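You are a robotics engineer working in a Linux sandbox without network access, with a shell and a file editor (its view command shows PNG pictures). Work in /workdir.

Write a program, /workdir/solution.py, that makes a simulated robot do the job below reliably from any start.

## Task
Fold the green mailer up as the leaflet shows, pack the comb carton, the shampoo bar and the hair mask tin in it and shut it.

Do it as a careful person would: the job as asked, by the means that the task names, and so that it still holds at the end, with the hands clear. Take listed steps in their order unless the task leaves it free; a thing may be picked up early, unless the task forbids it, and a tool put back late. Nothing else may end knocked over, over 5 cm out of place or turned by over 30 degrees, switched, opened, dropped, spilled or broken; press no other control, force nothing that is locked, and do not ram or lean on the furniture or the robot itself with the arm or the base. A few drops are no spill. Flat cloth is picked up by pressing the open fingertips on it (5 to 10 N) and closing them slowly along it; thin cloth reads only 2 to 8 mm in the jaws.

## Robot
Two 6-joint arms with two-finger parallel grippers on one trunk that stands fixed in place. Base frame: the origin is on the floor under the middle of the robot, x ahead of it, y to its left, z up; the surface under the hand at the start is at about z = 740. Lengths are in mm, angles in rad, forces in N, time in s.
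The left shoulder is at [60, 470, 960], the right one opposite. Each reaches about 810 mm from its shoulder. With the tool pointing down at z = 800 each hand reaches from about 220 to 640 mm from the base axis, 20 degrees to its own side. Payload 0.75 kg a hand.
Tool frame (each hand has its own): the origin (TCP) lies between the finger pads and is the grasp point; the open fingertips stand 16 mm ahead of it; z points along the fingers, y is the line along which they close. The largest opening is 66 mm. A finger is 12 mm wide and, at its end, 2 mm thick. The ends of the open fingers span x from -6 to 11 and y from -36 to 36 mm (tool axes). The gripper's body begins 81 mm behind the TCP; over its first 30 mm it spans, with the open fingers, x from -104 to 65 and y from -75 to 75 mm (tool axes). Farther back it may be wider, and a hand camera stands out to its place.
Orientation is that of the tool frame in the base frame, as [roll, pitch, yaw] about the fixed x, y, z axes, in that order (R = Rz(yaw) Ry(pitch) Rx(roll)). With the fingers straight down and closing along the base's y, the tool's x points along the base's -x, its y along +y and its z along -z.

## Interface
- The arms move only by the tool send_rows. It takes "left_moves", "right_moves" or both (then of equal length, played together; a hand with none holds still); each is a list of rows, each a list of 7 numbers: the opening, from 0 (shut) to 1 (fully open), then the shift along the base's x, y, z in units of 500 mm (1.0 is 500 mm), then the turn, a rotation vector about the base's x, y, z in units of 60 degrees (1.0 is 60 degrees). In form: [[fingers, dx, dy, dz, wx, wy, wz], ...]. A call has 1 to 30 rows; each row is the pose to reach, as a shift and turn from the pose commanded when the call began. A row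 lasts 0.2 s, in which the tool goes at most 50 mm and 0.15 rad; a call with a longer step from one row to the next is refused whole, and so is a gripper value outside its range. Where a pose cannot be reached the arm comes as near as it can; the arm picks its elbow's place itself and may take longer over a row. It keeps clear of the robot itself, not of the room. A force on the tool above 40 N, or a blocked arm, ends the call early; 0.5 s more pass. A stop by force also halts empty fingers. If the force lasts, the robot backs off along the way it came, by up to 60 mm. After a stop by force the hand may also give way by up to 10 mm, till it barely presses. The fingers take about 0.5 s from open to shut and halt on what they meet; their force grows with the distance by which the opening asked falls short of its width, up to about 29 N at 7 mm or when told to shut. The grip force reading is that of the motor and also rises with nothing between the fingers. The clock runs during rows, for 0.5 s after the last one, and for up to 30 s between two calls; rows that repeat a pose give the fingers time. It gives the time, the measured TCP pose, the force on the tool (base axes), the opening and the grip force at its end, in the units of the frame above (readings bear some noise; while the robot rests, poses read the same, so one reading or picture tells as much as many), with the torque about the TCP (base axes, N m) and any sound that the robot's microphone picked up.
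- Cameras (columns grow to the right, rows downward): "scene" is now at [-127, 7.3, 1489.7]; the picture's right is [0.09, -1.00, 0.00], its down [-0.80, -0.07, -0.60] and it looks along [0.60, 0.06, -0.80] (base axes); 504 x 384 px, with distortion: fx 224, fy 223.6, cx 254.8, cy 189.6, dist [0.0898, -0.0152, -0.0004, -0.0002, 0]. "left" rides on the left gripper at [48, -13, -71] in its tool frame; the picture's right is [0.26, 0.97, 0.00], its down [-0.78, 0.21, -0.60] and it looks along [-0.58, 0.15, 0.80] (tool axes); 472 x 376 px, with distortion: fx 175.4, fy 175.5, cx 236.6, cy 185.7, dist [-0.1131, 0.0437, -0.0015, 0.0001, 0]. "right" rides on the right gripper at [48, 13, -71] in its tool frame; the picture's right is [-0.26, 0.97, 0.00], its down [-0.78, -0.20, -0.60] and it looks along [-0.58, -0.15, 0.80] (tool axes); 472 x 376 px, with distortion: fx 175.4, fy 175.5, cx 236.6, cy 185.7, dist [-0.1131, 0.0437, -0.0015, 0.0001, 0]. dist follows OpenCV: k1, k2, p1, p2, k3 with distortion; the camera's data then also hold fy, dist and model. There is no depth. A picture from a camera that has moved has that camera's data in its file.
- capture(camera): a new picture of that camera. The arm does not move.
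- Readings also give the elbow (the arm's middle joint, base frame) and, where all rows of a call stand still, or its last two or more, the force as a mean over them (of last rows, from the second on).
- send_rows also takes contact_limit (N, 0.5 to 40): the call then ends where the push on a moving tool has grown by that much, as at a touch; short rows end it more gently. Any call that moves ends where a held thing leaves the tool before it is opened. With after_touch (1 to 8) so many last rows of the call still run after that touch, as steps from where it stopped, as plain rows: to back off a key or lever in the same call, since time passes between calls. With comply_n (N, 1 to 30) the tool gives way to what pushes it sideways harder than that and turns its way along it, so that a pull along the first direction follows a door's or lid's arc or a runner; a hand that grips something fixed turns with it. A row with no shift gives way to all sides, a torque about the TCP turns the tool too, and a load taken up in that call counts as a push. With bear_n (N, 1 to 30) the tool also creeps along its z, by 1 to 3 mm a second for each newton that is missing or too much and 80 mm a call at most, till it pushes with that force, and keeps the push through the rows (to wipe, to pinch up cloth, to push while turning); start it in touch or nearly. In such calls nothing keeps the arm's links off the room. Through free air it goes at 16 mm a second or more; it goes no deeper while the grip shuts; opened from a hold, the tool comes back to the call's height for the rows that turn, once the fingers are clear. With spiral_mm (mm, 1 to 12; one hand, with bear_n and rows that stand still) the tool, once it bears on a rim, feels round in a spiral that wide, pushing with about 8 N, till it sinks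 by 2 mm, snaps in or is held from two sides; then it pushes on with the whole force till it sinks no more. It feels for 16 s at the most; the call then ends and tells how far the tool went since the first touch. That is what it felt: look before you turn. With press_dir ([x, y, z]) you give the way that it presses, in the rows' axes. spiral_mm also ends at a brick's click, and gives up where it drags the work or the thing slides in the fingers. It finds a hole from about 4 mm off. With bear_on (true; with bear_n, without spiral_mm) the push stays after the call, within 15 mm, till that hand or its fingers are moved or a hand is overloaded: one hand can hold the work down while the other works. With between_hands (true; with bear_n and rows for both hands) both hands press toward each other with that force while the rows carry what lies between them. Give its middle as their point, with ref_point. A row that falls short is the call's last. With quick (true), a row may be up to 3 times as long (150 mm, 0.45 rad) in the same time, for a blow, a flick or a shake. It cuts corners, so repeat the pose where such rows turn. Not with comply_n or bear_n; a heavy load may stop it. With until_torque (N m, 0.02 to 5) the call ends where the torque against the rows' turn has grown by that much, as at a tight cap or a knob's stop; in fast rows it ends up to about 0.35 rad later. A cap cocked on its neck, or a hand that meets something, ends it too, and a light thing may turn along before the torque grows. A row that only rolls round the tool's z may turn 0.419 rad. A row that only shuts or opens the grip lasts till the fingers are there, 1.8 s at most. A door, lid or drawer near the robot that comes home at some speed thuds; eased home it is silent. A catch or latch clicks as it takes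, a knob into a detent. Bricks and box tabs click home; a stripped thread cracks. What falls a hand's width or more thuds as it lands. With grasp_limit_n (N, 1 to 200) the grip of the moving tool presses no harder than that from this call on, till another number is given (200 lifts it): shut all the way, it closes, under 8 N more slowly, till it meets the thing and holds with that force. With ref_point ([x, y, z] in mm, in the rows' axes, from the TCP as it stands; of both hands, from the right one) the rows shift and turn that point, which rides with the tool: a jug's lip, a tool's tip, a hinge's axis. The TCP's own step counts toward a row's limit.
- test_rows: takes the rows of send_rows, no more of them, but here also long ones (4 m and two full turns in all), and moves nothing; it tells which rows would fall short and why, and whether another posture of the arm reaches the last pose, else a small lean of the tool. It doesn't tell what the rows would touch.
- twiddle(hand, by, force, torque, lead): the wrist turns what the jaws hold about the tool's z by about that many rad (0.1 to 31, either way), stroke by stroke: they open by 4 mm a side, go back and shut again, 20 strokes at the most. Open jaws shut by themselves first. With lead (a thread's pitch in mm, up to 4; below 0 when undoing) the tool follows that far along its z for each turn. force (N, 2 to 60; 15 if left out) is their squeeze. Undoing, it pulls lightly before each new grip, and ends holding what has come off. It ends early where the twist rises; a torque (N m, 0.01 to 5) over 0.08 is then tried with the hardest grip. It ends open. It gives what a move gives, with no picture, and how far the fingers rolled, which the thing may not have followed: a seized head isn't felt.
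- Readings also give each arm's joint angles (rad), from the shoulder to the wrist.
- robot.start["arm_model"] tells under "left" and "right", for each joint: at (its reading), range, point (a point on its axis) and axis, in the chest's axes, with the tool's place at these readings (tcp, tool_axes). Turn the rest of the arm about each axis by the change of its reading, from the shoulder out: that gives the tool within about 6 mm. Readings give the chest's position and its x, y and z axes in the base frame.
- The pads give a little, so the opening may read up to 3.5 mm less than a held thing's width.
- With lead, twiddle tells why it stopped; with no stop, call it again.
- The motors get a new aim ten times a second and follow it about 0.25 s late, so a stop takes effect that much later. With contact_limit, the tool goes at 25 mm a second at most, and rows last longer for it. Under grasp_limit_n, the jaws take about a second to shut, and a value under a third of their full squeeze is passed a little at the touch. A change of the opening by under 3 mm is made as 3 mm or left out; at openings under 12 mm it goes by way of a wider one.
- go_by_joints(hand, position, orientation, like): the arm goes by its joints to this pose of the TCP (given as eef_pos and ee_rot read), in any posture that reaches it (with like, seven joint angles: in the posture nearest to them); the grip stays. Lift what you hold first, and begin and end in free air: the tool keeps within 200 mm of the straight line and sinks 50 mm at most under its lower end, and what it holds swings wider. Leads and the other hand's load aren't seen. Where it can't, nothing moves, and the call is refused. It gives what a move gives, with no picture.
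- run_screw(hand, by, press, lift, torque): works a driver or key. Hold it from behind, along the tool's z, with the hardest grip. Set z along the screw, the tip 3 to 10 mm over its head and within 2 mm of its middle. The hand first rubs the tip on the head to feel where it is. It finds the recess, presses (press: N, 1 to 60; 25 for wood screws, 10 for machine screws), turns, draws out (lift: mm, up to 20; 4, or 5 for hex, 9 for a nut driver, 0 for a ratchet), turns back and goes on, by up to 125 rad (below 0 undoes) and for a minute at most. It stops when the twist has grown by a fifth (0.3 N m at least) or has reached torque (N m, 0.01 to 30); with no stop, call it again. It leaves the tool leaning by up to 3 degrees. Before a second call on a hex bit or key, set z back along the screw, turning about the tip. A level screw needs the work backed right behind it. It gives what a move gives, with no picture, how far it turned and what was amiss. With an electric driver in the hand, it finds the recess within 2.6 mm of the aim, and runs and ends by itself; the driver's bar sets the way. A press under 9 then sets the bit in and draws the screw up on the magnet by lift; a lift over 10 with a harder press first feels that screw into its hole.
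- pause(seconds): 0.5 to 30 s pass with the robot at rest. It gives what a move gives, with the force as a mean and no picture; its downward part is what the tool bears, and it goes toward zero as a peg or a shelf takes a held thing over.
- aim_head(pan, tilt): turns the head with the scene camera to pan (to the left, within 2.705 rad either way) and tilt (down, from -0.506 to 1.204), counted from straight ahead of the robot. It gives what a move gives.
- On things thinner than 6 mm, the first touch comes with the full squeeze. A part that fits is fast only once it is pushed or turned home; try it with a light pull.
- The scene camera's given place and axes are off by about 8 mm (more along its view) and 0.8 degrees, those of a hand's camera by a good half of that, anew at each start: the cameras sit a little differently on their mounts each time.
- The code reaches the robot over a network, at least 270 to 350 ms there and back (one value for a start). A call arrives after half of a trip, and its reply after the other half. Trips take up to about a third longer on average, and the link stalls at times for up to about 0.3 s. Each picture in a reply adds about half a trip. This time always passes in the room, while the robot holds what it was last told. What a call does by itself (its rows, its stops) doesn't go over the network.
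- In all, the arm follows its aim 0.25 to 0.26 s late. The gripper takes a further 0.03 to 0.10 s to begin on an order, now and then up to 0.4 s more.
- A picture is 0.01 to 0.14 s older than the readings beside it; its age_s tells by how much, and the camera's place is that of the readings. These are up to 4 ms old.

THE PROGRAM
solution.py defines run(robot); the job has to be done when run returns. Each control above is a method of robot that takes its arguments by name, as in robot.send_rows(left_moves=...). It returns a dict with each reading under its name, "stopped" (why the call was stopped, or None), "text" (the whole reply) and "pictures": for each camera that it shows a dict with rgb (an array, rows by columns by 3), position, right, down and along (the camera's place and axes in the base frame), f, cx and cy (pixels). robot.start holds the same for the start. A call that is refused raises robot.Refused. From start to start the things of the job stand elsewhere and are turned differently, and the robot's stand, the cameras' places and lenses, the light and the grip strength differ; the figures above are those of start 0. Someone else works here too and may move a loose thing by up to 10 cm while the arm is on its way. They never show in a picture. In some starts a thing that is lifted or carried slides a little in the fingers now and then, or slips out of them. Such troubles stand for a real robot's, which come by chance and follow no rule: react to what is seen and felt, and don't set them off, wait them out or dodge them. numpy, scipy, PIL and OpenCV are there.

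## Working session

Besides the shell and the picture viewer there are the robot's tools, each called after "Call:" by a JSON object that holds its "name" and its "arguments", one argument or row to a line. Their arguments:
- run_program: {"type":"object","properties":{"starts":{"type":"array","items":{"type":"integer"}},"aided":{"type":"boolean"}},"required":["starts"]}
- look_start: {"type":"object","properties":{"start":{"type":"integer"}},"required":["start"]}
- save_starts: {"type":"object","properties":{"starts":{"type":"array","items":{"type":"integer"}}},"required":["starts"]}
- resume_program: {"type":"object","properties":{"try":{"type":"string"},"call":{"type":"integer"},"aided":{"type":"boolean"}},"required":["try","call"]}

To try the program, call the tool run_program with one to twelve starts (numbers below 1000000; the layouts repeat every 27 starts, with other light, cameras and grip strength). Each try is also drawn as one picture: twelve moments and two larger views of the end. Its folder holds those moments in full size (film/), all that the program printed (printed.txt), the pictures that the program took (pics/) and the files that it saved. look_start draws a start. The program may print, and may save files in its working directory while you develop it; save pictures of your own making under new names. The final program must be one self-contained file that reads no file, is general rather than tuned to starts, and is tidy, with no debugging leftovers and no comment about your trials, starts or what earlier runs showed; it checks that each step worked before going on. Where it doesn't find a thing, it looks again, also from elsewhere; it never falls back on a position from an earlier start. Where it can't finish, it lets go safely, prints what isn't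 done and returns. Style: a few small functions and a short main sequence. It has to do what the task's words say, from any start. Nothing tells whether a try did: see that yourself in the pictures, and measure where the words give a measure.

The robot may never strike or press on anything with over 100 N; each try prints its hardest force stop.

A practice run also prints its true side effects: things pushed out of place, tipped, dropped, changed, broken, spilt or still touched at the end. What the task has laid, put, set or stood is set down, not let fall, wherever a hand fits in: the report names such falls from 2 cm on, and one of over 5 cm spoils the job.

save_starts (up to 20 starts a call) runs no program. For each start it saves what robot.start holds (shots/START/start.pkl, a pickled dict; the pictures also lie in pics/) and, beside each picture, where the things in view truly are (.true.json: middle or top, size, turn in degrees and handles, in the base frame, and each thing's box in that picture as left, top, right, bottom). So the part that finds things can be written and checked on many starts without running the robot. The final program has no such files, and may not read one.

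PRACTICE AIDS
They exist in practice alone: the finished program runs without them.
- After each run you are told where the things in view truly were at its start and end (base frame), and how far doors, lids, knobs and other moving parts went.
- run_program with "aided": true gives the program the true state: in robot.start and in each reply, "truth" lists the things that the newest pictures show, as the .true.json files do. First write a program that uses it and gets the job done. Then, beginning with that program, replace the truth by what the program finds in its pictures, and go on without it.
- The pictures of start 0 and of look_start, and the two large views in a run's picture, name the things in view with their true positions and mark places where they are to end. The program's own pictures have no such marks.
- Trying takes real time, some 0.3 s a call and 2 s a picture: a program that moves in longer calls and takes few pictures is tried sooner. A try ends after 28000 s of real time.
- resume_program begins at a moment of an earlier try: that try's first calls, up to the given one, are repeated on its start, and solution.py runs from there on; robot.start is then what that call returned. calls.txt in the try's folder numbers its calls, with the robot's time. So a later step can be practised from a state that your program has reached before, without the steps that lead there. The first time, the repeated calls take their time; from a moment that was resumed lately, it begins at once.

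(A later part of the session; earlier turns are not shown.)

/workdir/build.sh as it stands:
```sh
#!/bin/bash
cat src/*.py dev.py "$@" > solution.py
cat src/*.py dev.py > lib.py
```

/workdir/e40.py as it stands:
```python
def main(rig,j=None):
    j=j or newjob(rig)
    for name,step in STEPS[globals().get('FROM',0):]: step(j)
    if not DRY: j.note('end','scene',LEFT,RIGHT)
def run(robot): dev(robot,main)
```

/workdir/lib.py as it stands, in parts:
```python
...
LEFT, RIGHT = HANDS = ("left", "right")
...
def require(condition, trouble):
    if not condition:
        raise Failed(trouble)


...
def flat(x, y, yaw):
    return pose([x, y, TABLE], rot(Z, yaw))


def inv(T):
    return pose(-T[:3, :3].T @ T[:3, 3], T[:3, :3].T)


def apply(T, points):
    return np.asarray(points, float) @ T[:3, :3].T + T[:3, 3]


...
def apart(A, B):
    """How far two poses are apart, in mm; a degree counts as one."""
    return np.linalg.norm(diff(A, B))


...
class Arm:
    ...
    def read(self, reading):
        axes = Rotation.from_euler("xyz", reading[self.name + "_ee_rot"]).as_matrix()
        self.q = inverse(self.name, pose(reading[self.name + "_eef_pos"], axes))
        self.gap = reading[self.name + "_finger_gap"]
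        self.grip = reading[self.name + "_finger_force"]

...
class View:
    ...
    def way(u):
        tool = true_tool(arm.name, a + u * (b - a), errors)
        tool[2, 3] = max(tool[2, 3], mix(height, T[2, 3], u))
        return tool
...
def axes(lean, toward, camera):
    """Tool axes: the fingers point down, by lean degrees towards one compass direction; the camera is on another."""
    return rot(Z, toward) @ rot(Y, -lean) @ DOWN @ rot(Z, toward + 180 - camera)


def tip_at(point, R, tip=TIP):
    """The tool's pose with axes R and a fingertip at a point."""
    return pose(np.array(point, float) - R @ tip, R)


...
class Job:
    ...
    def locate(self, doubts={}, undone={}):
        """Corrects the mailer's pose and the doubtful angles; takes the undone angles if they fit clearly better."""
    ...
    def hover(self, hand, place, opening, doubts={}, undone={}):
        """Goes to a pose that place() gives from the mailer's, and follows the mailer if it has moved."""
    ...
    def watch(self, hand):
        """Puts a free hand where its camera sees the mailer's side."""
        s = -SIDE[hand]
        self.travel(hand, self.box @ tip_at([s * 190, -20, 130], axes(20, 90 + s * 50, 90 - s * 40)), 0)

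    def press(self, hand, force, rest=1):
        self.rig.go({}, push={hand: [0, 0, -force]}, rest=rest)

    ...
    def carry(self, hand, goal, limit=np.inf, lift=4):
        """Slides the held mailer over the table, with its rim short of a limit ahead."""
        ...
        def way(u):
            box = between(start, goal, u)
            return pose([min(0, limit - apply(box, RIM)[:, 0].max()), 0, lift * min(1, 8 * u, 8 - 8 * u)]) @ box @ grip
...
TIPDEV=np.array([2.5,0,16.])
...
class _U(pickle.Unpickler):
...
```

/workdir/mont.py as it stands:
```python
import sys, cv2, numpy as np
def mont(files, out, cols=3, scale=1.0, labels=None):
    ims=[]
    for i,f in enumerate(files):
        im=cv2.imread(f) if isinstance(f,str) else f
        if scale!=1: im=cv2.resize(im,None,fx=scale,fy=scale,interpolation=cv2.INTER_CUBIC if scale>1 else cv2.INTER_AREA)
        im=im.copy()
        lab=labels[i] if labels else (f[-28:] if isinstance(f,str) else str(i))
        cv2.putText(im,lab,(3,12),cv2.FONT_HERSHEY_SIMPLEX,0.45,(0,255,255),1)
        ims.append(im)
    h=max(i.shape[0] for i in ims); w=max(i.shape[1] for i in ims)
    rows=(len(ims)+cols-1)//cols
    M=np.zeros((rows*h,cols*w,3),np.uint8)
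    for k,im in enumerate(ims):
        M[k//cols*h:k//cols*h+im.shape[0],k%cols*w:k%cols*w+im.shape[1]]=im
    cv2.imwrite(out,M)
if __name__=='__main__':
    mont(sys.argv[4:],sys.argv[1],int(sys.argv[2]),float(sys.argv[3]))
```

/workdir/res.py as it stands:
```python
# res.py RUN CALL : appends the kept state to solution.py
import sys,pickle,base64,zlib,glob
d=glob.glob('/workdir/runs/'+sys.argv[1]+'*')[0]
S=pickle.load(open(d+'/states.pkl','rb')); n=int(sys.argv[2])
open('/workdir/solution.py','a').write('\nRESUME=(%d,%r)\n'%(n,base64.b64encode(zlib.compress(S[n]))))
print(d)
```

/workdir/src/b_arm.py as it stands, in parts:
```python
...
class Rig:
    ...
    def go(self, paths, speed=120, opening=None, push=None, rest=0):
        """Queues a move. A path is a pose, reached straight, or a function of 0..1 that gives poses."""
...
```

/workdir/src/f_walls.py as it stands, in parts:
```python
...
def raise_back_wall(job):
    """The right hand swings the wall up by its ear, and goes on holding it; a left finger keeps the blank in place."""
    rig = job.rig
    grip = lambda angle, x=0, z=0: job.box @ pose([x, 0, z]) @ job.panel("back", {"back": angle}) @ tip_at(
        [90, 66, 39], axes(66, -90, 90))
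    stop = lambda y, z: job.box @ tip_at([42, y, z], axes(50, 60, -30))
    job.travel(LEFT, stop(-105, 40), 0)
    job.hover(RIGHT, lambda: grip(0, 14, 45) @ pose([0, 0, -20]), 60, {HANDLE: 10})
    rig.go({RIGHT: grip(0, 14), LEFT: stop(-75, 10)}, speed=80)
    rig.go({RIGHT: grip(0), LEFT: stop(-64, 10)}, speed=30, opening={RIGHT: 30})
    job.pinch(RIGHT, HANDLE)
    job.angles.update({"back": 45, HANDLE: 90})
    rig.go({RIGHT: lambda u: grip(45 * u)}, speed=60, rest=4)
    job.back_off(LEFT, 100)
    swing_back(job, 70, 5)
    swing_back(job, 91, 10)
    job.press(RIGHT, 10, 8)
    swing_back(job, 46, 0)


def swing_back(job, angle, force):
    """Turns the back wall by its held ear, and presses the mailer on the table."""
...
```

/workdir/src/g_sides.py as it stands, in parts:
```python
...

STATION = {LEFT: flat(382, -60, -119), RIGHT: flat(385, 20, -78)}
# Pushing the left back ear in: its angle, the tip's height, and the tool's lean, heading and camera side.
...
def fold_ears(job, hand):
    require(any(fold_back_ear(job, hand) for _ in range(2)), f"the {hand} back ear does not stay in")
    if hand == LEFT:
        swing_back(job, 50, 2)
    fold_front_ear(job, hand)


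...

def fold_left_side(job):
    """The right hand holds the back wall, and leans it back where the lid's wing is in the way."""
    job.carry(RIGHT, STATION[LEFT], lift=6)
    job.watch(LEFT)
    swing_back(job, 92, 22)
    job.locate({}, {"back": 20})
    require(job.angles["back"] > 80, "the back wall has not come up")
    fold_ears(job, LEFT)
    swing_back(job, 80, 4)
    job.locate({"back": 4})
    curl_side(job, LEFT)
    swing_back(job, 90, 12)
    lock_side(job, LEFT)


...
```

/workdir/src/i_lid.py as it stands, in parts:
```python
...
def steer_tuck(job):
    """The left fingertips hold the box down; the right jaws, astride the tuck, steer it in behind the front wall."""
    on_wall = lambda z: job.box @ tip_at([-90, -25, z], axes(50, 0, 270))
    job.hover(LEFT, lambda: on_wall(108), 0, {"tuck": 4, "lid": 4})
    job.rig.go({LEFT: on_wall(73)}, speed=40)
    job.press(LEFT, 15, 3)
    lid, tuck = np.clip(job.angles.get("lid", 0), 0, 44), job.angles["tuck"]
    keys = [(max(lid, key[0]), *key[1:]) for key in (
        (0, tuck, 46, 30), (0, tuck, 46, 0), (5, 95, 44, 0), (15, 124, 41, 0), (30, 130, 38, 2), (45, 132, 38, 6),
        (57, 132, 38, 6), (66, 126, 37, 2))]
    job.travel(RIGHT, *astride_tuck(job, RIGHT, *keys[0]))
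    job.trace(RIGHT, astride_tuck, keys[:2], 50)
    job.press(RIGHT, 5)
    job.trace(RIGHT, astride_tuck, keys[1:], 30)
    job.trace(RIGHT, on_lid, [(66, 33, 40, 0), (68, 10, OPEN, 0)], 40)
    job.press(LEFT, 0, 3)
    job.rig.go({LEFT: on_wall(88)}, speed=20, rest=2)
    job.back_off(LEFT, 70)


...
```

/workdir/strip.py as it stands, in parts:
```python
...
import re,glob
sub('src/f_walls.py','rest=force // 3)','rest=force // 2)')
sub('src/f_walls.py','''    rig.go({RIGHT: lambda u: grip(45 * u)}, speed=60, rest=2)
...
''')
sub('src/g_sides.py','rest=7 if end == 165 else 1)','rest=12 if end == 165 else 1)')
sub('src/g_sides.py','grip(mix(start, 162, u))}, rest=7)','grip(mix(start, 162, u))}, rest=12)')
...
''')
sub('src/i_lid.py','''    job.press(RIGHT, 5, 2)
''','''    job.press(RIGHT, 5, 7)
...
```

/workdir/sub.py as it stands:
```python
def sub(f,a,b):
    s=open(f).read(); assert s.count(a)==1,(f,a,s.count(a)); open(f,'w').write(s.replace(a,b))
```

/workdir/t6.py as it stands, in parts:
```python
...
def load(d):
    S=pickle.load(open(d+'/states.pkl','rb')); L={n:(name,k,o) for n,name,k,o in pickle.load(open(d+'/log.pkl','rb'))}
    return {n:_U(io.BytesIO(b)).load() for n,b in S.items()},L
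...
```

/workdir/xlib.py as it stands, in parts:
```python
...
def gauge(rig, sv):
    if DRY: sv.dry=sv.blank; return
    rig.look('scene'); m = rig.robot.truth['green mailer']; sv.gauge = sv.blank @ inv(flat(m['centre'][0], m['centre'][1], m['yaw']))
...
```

View /workdir/runs/088_start127/film.png

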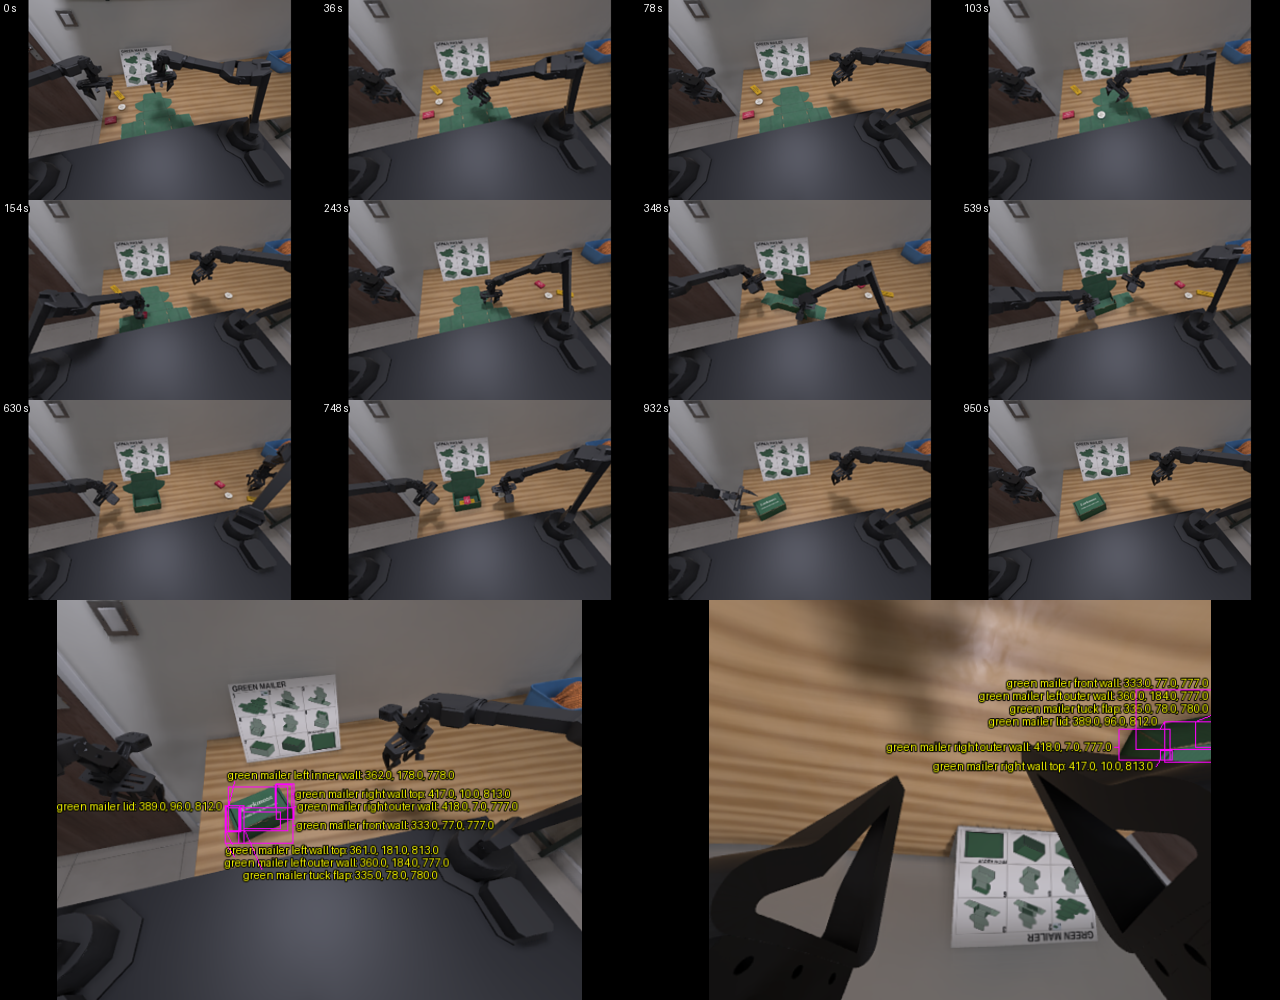

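```bash
cd /workdir && cat > tips.py <<'E'
# tips.py RUNDIR hand a b : the fingertip in the mailer's frame (as believed at call a)
import sys,glob,io
exec(open('lib.py').read())
d=sorted(glob.glob('runs/'+sys.argv[1]+'*'))[0]; h=sys.argv[2]; a,b=int(sys.argv[3]),int(sys.argv[4])
S=pickle.load(open(d+'/states.pkl','rb')); k=_U(io.BytesIO(S[max(n for n in S if n<=a)])).load(); j=k['j']; arm=k['rig'][h]
B=None
for n,name,kw,o in pickle.load(open(d+'/log.pkl','rb')):
    for t in o.get('truth') or []:
        if t['name']=='green mailer' and n<=a+int(sys.argv[5] if len(sys.argv)>5 else 0): B=j.gauge@flat(*t['centre'][:2],t['yaw'])
    if a<=n<=b and name in('send_rows','go_by_joints'):
        arm.read(o); print(n,name[:4],len(kw.get(h+'_moves',[])),apply(inv(B),apply(arm.tool,TIPDEV)),'F',inv(B)[:3,:3]@arm.force,'g%.0f'%arm.gap)
E
for s in "116 297" "127 311" "128 0" "129 0" "134 0" "135 291"; do set -- $s; n=$(grep -E "steer_tuck box" runs/088_start$1/out.txt | head -1 | sed 's/\[\([0-9]*\) .*/\1/'); echo == $1 $n; python3 tips.py 088_start$1 left $n $((n+5)); done
```

```text
== 116 291
292 send 25 [-99.2 -35.7  50. ] F [1.4 2.2 4.1] g0
293 send 30 [-98.8 -35.   51.2] F [-0.8 -2.  -0.9] g0
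294 send 30 [-89.  -25.9  80. ] F [ 2.4  1.6 -7.5] g0
295 send 30 [-145.   -28.9  132.1] F [ 6.5  8.5 -7.4] g0
296 send 30 [-182.4  -51.1  126.2] F [1.7 2.8 5.4] g66
== 127 311
312 send 25 [-87.2 -24.5  73.8] F [ 4.   2.9 17.4] g0
313 send 30 [-87.7 -24.4  73.8] F [ 2.2  1.7 10.4] g0
314 send 30 [-88.6 -24.1  75.6] F [  0.6  -0.4 -11. ] g0
315 send 30 [-143.8  -26.2  129.8] F [ 6.4  9.8 -8.9] g0
316 send 30 [-181.8  -47.5  125.9] F [1.5 1.3 4.1] g66
== 128 308
309 send 26 [-88.6 -24.8  71.6] F [-1.6 -1.8 21.2] g0
310 send 30 [-90.2 -24.4  71.6] F [ 3.8  5.2 11.4] g0
311 send 30 [-89.4 -24.3  81.5] F [ 2.   2.4 -8.3] g0
312 send 30 [-143.1  -26.9  131.9] F [ 6.6  8.2 -6.7] g0
313 send 30 [-182.4  -49.9  127. ] F [2.8 3.5 4.8] g66
== 129 302
303 send 26 [-90.5 -22.5  72.4] F [ 1.9  1.4 21.3] g0
304 send 30 [-95.2 -27.4  59.9] F [-0.7  0.   3.9] g0
305 send 30 [-88.4 -23.2  79.3] F [ 0.8 -0.7 -8.2] g0
306 send 30 [-143.5  -25.3  130.8] F [ 7.   7.8 -6.4] g0
307 send 30 [-182.1  -49.   126.7] F [1.5 2.1 4.6] g66
== 134 313
314 send 26 [-89.5 -27.2  74.2] F [ 1.1 -0.3 20.5] g0
315 send 30 [-89.6 -27.   74.3] F [ 0.8  1.8 12.5] g0
316 send 30 [-88.6 -25.8  79.5] F [ 1.8  2.  -8.6] g0
317 send 30 [-143.8  -27.7  131. ] F [ 5.9  8.2 -6.4] g0
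318 send 30 [-182.   -50.3  126.4] F [2.  2.9 3.8] g66
== 135 291
292 send 25 [-90.3 -26.2  75.6] F [ 2.5  2.4 21.7] g0
293 send 30 [-90.5 -26.1  75.6] F [ 1.6  0.2 12.5] g0
294 send 30 [-90.7 -26.5  76.7] F [  3.    3.6 -11.2] g0
295 send 30 [-143.5  -28.2  128.6] F [ 6.6  8.6 -8.2] g0
296 send 30 [-182.6  -49.6  125.2] F [1.3 1.7 3.8] g66
```

```bash
cd /workdir && cat go.sh && cat > solution.py <<'E'
def run(robot):
    for c in ("left", "right", "scene"):
        o = robot.capture(camera=c)
    print([(t['name'][13:], t['now']) for t in o.get('truth', []) if 'now' in t])
E
```

```text
#!/bin/bash
# go.sh exp RUN CALL
./build.sh $1.py && python3 res.py $2 $3
```

Call:
{"name": "resume_program", "arguments": {
  "try": "runs/088_start135",
  "call": 294,
  "aided": true
}}

```text
start 135: the program ran to its end; ended at 915 s after 3 calls; force stops 0; side effects: order box lid is still touched; order box left roll is still touched; picture: runs/089_start135/film.png
truly, at the start (base frame, mm): green mailer middle [324.0, -135.0, 741.0], turned -124.0 degrees; comb carton middle [554.0, 147.0, 748.0], turned 94.0 degrees; green mailer inside top [327.0, -138.0, 743.0], turned -124.0 degrees; shampoo bar middle [281.0, 210.0, 750.0], turned -85.0 degrees; hair mask tin middle [388.0, 188.0, 749.0], turned 57.0 degrees; green mailer front wall middle [246.0, -82.0, 741.0], turned to 0.0 degrees (shut 90.0, open 0.0); green mailer back wall middle [402.0, -189.0, 741.0], turned to -0.0 degrees (shut 90.0, open 0.0); green mailer left outer wall middle [397.0, -29.0, 741.0], turned to -0.0 degrees (shut 90.0, open 0.0); green mailer left front ear middle [313.0, 13.0, 741.0], turned to -0.0 degrees (shut 90.0, open 0.0); green mailer right outer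 wall middle [251.0, -242.0, 741.0], turned to -0.0 degrees (shut 90.0, open 0.0); green mailer left back ear middle [466.0, -92.0, 741.0], turned to 0.0 degrees (shut 90.0, open 0.0); green mailer right front ear middle [181.0, -179.0, 741.0], turned to -0.0 degrees (shut 90.0, open 0.0); green mailer left wall top middle [419.0, 3.0, 741.0], turned to 0.0 degrees (shut 90.0, open 0.0); green mailer left inner wall middle [440.0, 35.0, 741.0], turned to 0.0 degrees (shut 90.0, open 0.0); green mailer right back ear middle [335.0, -284.0, 741.0], turned to 0.0 degrees (shut 90.0, open 0.0); green mailer right wall top middle [229.0, -274.0, 741.0], turned to 0.0 degrees (shut 90.0, open 0.0)
truly, at the end (base frame, mm): green mailer middle [411.0, -13.0, 742.0], turned -91.0 degrees; shampoo bar middle [411.0, -14.0, 770.0], turned -2.0 degrees; hair mask tin middle [411.0, -14.0, 789.0], turned 115.0 degrees; green mailer left wall top middle [413.0, 76.0, 814.0], turned to 94.9 degrees (shut 90.0, open 0.0); green mailer left lid wing middle [407.0, 64.0, 811.0], turned to 98.7 degrees (shut 90.0, open 0.0); green mailer tuck flap middle [359.0, -13.0, 824.0], turned to 104.8 degrees (shut 90.0, open 0.0); green mailer left outer wall middle [413.0, 80.0, 779.0], turned to 89.7 degrees (shut 90.0, open 0.0); green mailer lid middle [416.0, -14.0, 835.0], turned to 67.2 degrees (shut 90.0, open 0.0); green mailer front wall middle [352.0, -12.0, 777.0], turned to 89.3 degrees (shut 90.0, open 0.0); green mailer right lid wing middle [404.0, -92.0, 810.0], turned to 98.8 degrees (shut 90.0, open 0.0); green mailer right wall top middle [410.0, -104.0, 812.0], turned to 92.0 degrees (shut 90.0, open 0.0); green mailer right inner wall middle [410.0, -100.0, 777.0],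 turned to 87.4 degrees (shut 90.0, open 0.0); green mailer right outer wall middle [410.0, -107.0, 777.0], turned to 89.6 degrees (shut 90.0, open 0.0); green mailer back wall middle [470.0, -15.0, 778.0], turned to 91.1 degrees (shut 90.0, open 0.0); mailer leaflet middle [735.0, -128.0, 873.0], turned -91.0 degrees
truly, parts that move: green mailer front wall turns from 90 (shut) to 0 (open) degrees: 0 at the start, 0 to 160 on the way, 89.3 at the end; green mailer back wall turns from 90 (shut) to 0 (open) degrees: -0 at the start, -0.6 to 92.3 on the way, 91.1 at the end; green mailer left outer wall turns from 90 (shut) to 0 (open) degrees: -0 at the start, -0 to 90.3 on the way, 89.7 at the end; green mailer left front ear turns from 90 (shut) to 0 (open) degrees: -0 at the start, -73.4 to 131.4 on the way, 89.5 at the end; green mailer right outer wall turns from 90 (shut) to 0 (open) degrees: -0 at the start, -0.3 to 90.3 on the way, 89.6 at the end; green mailer left back ear turns from 90 (shut) to 0 (open) degrees: 0 at the start, 0 to 109.5 on the way, 89.5 at the end; green mailer right front ear turns from 90 (shut) to 0 (open) degrees: -0 at the start, -73.4 to 123.4 on the way, 89.5 at the end; green mailer left wall top turns from 90 (shut) to 0 (open) degrees: 0 at the start, 0 to 95.5 on the way, 94.9 at the end
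[('left wall top', 94.9), ('left lid wing', 98.7), ('tuck flap', 104.8), ('left outer wall', 89.7), ('lid', 67.2), ('front wall', 89.3), ('right lid wing', 98.8), ('right wall top', 92.0), ('right inner wall', 87.4), ('right outer wall', 89.6), ('back wall', 91.1)]
```

```bash
cd /workdir && ls runs/089_start135/pics | tail -8 && python3 mont.py v/a.png 2 1.6 $(ls runs/089_start135/pics/*left.png | tail -1) $(ls runs/089_start135/pics/*right.png | tail -1)
```

```text
348_left.json
348_left.png
349_right.json
349_right.png
350_scene.json
350_scene.png
```

View /workdir/v/a.png

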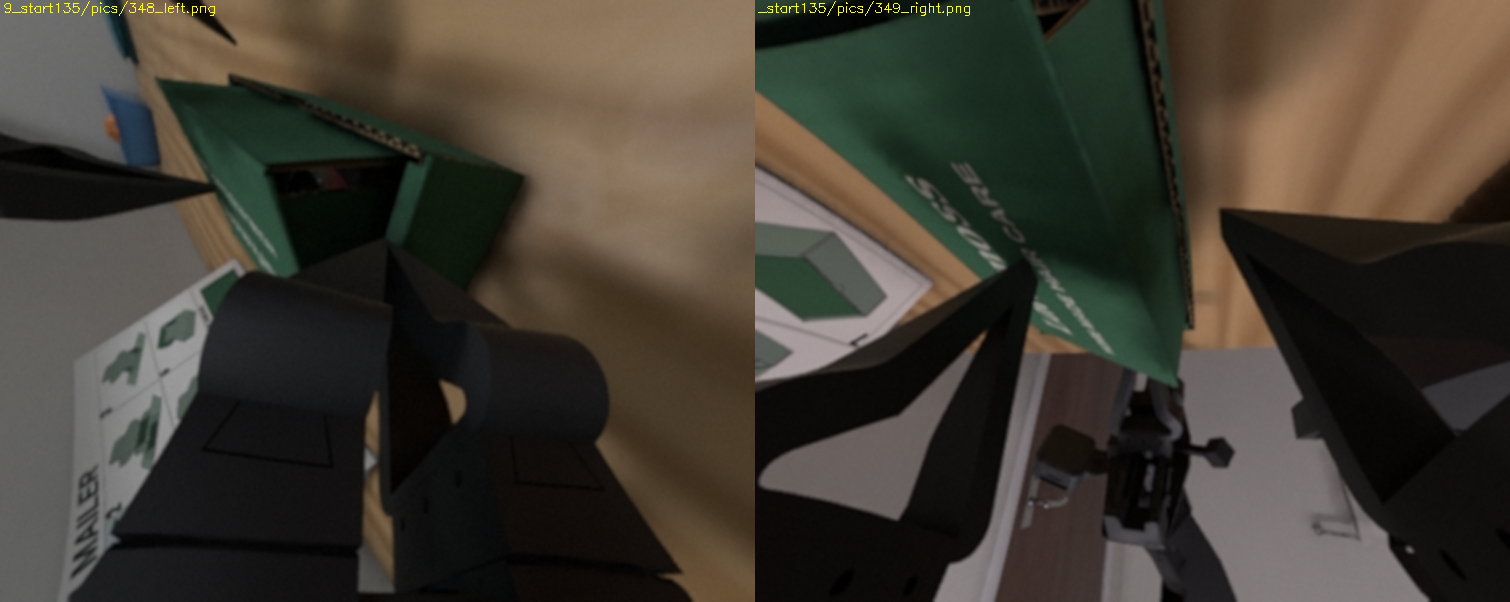

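```bash
cd /workdir && cat > forces.py <<'E'
import pickle,glob,re,sys,numpy as np
R={}
for d in sorted(sum((glob.glob(f'runs/{r}_*') for r in sys.argv[1:]),[])):
    try: L=open(d+'/out.txt').read().splitlines(); log=pickle.load(open(d+'/log.pkl','rb'))
    except Exception: continue
    marks=[]; step=''
    for l in L:
        if l.startswith('>>'): step=l[3:]
        if l.startswith('KEPT'): marks.append((int(l.split()[-1]),step))
    best={}
    for n,name,k,o in log:
        if name!='send_rows': continue
        st=[s for m,s in marks if m<n]
        for h in('left','right'):
            key=((st or [''])[-1],h); best[key]=max(best.get(key,0),np.linalg.norm(o[h+'_wrist_force']))
    for k,v in best.items(): R.setdefault(k,[]).append(v)
for k,v in R.items():
    if max(v)>27: print(k,np.sort(v)[::-1].astype(int)[:14])
E
python3 forces.py 080 087 088; sed -n 1,25p hand.py; cat sub.py
```

```text
('', 'left') [35 34 34 33 33 33 33 32 32 31 31 31 31 30]
('set_aside', 'left') [29 28 27 26 25 24 24 23 23 22 21 21 20 20]
('set_aside', 'right') [31 26 25 25 25 23 23 23 22 22 22 21 20 20]
('peel_handle', 'right') [36 36 35 35 34 33 33 33 33 32 32 32 32 31]
('fold_left_side', 'right') [30 27 27 27 27 26 26 25 25 25 25 25 25 24]
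('fold_back_ear left', 'left') [31 29 28 28 28 28 27 26 26 24 24 22 21 20]
('fold_back_ear left', 'right') [31 29 27 27 27 27 27 27 27 26 26 26 26 26]
('fold_front_ear left', 'left') [27 25 24 24 23 23 23 22 22 22 22 21 21 21]
('lock_side left', 'left') [28 28 27 27 27 27 26 26 26 26 26 25 24 24]
('press_side left', 'left') [29 28 27 27 26 25 25 25 23 23 23 23 22 21]
('lock_side right', 'right') [31 28 28 26 26 25 25 25 25 24 24 24 24 24]
('press_side right', 'right') [27 27 26 25 25 24 24 24 24 23 22 22 22 22]
('shut_lid', 'right') [32 30 30 30 27 27 14 14 14 13 12]
('steer_tuck', 'right') [30 29 28 25 22 22 22 21 21 18]
from lib import *
def boxpts(x,y,z,n=8):
    g=grid(*[np.linspace(a,b,max(2,int((b-a)/n)+1)) for a,b in (x,y,z)]); 
    return g[(np.isin(g[:,0],x)|np.isin(g[:,1],y)|np.isin(g[:,2],z))]
def handpts(g):
    P={}
    f=[]
    for d in np.arange(0,82,3.):
        for s in (1,-1):
            for x in np.linspace(-5-d*.28,5+d*.28,5):
                for y in (0,2+min(d*.44,32)): f.append([2.5+x,s*(g/2+y),16-d])
    f=np.array(f); P['tip']=f[f[:,2]>3]; P['fing']=f[f[:,2]<=3]
    w=max(62,g/2+42)
    P['rail']=boxpts((-30,30),(-w,w),(-111,-70)); P['body']=boxpts((-35,35),(-35,35),(-210,-111))
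    P['mount']=boxpts((-104,-30),(-22,22),(-140,-88)); P['cam']=boxpts((30,65),(-28,28),(-111,-68))
    return P
def pdist(name,T,pts):
    p=apply(inv(T),pts); poly=np.array(PANELS[name][3],float); a=poly; b=np.roll(poly,-1,0); d=b-a
    r=p[:,None,:2]-a; t=np.clip((r*d).sum(2)/(d*d).sum(1),0,1); e=np.linalg.norm(r-t[...,None]*d,axis=2).min(1)
    ins=((d[:,0]*r[...,1]-d[:,1]*r[...,0])>=0).all(1)
    return np.hypot(np.where(ins,0,e),np.maximum(abs(p[:,2]-1.5)-1.5,0)).min()
def clear(T,g,angles,lim=10,B=None,hand=None,other=None):
    """T: tool in the mailer frame"""
    out=[]; PP=panel_poses(angles); H={k:apply(T,v) for k,v in handpts(g).items()}
    for k,p in H.items():
def sub(f,a,b):
    s=open(f).read(); assert s.count(a)==1,(f,a,s.count(a)); open(f,'w').write(s.replace(a,b))
```

```bash
cd /workdir && for d in runs/080_* runs/087_* runs/088_*; do grep -B1 "fold_left_side box" $d/out.txt | head -2 | tr '\n' ' ' | sed 's/.*moved \(\[[^]]*\]\).*box\(\[[^]]*\] [-0-9]*\).*/\1 \2/'; grep -h "MARGIN fold_" $d/out.txt | cut -d' ' -f2-4 | tr '\n' ' '; echo; done
python3 - <<'E'
from sub import sub
sub('src/i_lid.py','''    on_wall = lambda z: job.box @ tip_at([-90, -25, z], axes(50, 0, 270))
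    job.hover(LEFT, lambda: on_wall(108), 0, {"tuck": 4, "lid": 4})
    job.rig.go({LEFT: on_wall(73)}, speed=40)
''','''    on_wall = lambda z: job.box @ tip_at([-85, -25, z], axes(72, 0, 270))
    job.hover(LEFT, lambda: on_wall(108), 0, {"tuck": 4, "lid": 4})
    job.rig.go({LEFT: on_wall(76)}, speed=40)
''')
sub('src/i_lid.py','''    job.rig.go({LEFT: on_wall(88)}, speed=20, rest=2)''','''    job.rig.go({LEFT: on_wall(90)}, speed=20, rest=2)''')
sub('src/i_lid.py','The left fingertips hold the box down;','A left finger, laid across its wall, holds the box down;')
sub('src/g_sides.py','''def fold_left_side(job):
    """The right hand holds the back wall, and leans it back where the lid's wing is in the way."""
    job.carry(RIGHT, STATION[LEFT], lift=6)
    job.watch(LEFT)
    swing_back(job, 92, 22)
    job.locate({}, {"back": 20})
    require(job.angles["back"] > 80, "the back wall has not come up")
    fold_ears(job, LEFT)
''','''def bring_to_left(job):
    """Carries the mailer to the left hand and stands its back wall up. Tells whether it is in good reach there."""
    swing_back(job, 46, 0)
    job.carry(RIGHT, STATION[LEFT], lift=6)
    job.watch(LEFT)
    swing_back(job, 92, 22)
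    job.locate({}, {"back": 20})
    require(job.angles["back"] > 80, "the back wall has not come up")
    return apart(job.box, STATION[LEFT]) < 14


def fold_left_side(job):
    """The right hand holds the back wall, and leans it back where the lid's wing is in the way."""
    if not bring_to_left(job):
        bring_to_left(job)
    fold_ears(job, LEFT)
''')
sub('src/f_walls.py','''    job.press(RIGHT, 10, 8)
    swing_back(job, 46, 0)
''','''    job.press(RIGHT, 10, 8)
''')
E
```

```text
[ 1.   3.3 -1.5] [390, -66, 742] -121
[ 0.6  5.4 -1.3] [387, -64, 742] -121
[-1.6  4.7 -2.1] [390, -61, 742] -121
[-1.1  5.4 -1.9] [394, -64, 742] -121
[ 0.3  5.2 -2.1] [388, -63, 741] -121
[ 0.2  7.8 -2.8] [381, -68, 742] -122
[ 1.5  3.9 -1.1] [390, -66, 741] -120
[ 2.   3.1 -1.6] [385, -65, 741] -121
[ 0.5  5.8 -2.3] [384, -65, 741] -121

[-1.8  4.9 -1.8] [382, -63, 742] -121
[-0.9  6.3 -1.7] [392, -66, 742] -121
[-0.3  6.1 -2.1] [383, -65, 742] -122
[ 2.6  3.9 -1.8] [389, -67, 741] -121
[ 2.3  4.1 -1.6] [386, -66, 741] -121
[-0.2  5.3 -1.8] [384, -65, 742] -121fold_back_ear l 0.09 
[-0.6  6.5 -2.6] [387, -61, 742] -122fold_back_ear l 0.09 fold_back_ear l 0.06 
[-7.4 12.7 -5.4] [401, -56, 743] -124fold_back_ear l -0.07 fold_back_ear l -0.05 fold_back_ear l 0.04 
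[ 1.3  4.5 -1. ] [381, -64, 741] -121
[-1.2  6.7 -2.4] [383, -64, 742] -122fold_back_ear l 0.06 
```

```bash
cd /workdir && sed -i 's/STATION = {LEFT: flat(382, -60, -119)/STATION = {LEFT: flat(380, -50, -119)/' src/g_sides.py && (python3 dry.py e40.py L 0 2>&1 | cut -c1-330 | sed -n '3,12p;21,30p') & cd /workdir; sleep 1; python3 mc.py 54 2>&1 | tail -30; wait
```

```text
  157s before raise_back_wall {'l.fing-front': 0, 'l.rail-front': 0, 'l.rail-left front ear': 0, 'l.cam-front': 9} 
  176s before fold_left_side {'l.low': 17, 'r.low': 16, 'r.cam-lid': 0, 'r.cam-right wing': 0, 'r.fing-back': 0, 'r.fing-lid': 0, 'r.fing-right wing': 0, 'r.rail-lid': 0, 'r.rail-right wing': 0, 'r.body-lid': 0, 'r.body-tuck': 0, 'r.body-right wing': 0, 'r.mount-right front ear': 7} 
  189s before fold_back_ear {'r.fing-back': 0, 'r.fing-lid': 0, 'r.fing-right wing': 0, 'r.rail-lid': 0, 'r.rail-right wing': 0, 'r.body-lid': 0, 'r.body-tuck': 0, 'r.body-right wing': 0, 'r.mount-lid': 0, 'r.mount-tuck': 2, 'r.mount-right wing': 1, 'r.cam-lid': 0, 'r.cam-right wing': 0, 'r.mount-front': 9, 'r.mount-right front 
  206s before fold_front_ear {'hh': 26, 'r.mount-front': 9, 'r.mount-right front ear': 6, 'r.cam-lid': 0, 'r.cam-right wing': 0, 'r.fing-back': 0, 'r.fing-lid': 0, 'r.fing-right wing': 0, 'r.rail-lid': 0, 'r.rail-right wing': 0, 'r.body-lid': 0, 'r.body-tuck': 0, 'r.body-right wing': 0, 'r.mount-lid': 5, 'r.mount-tuck': 4, 'r.mo
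  238s before curl_side {'l.fing-front': 0} 
  255s before lock_side {'l.low': 19, 'r.mount-right front ear': 9} 
  277s before fold_right_side {'l.rail-left inner': 9} 
  298s before fold_front_ear {'hh': 24} 
  333s before curl_side {'hh': 26, 'r.fing-front': 0, 'r.fing-right wing': 6, 'r.rail-tuck': 2, 'l.fing-front': 0} 
  348s before lock_side {'r.low': 19} 
FALSE fold_wing
  569s before fold_wing {'l.fing-left wing': 0, 'l.rail-left wing': 0, 'l.fing-lid': 1, 'l.cam-left wing': 5, 'l.mount-left wing': 2} 
FALSE fold_wing
  593s before shut_lid {'l.fing-left wing': 0, 'l.rail-left wing': 0, 'l.fing-lid': 1, 'l.cam-left wing': 5, 'l.mount-left wing': 2} 
  615s before press_lid {'r.fing-tuck': 0, 'r.fing-lid': 0, 'r.rail-tuck': 0, 'r.cam-tuck': 0} 
  633s end {'r.rail-tuck': 0, 'r.fing-tuck': 0} 
0 rows time 633
take_handle:981 r n 54 bad 1 min -0.00 med 0.57 [ 21  70  39  42  93 -27]
take_handle:982 r n 54 bad 1 min -0.05 med 0.60 [ 21  73  38  42  91 -28]
take_handle:983 r n 54 bad 1 min -0.05 med 0.60 [ 21  72  38  42  91 -28]
take_handle:984 r n 54 bad 1 min -0.01 med 0.61 [ 23  70  43  43  88 -29]
take_handle:988 r n 54 bad 0 min 0.04 med 0.36 [ 24  67  46  41  87 -29]
fold_back_ear:1093 l n 54 bad 0 min 0.04 med 0.23 [  27   67   33   54   72 -119]
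fold_back_ear:1094 l n 54 bad 0 min 0.03 med 0.18 [  29   68   40   56   66 -124]
fold_back_ear:1099 l n 162 bad 0 min 0.04 med 0.22 [  29   67   41   56   65 -125]
crease_tuck:1516 r n 54 bad 1 min -0.00 med 0.32 [ 43  32 123 175  67 -89]
crease_tuck:1517 r n 54 bad 1 min -0.00 med 0.32 [ 43  31 124 175  66 -89]
```

```bash
cd /workdir && ./build.sh e40.py
```

```text
(no output)
```

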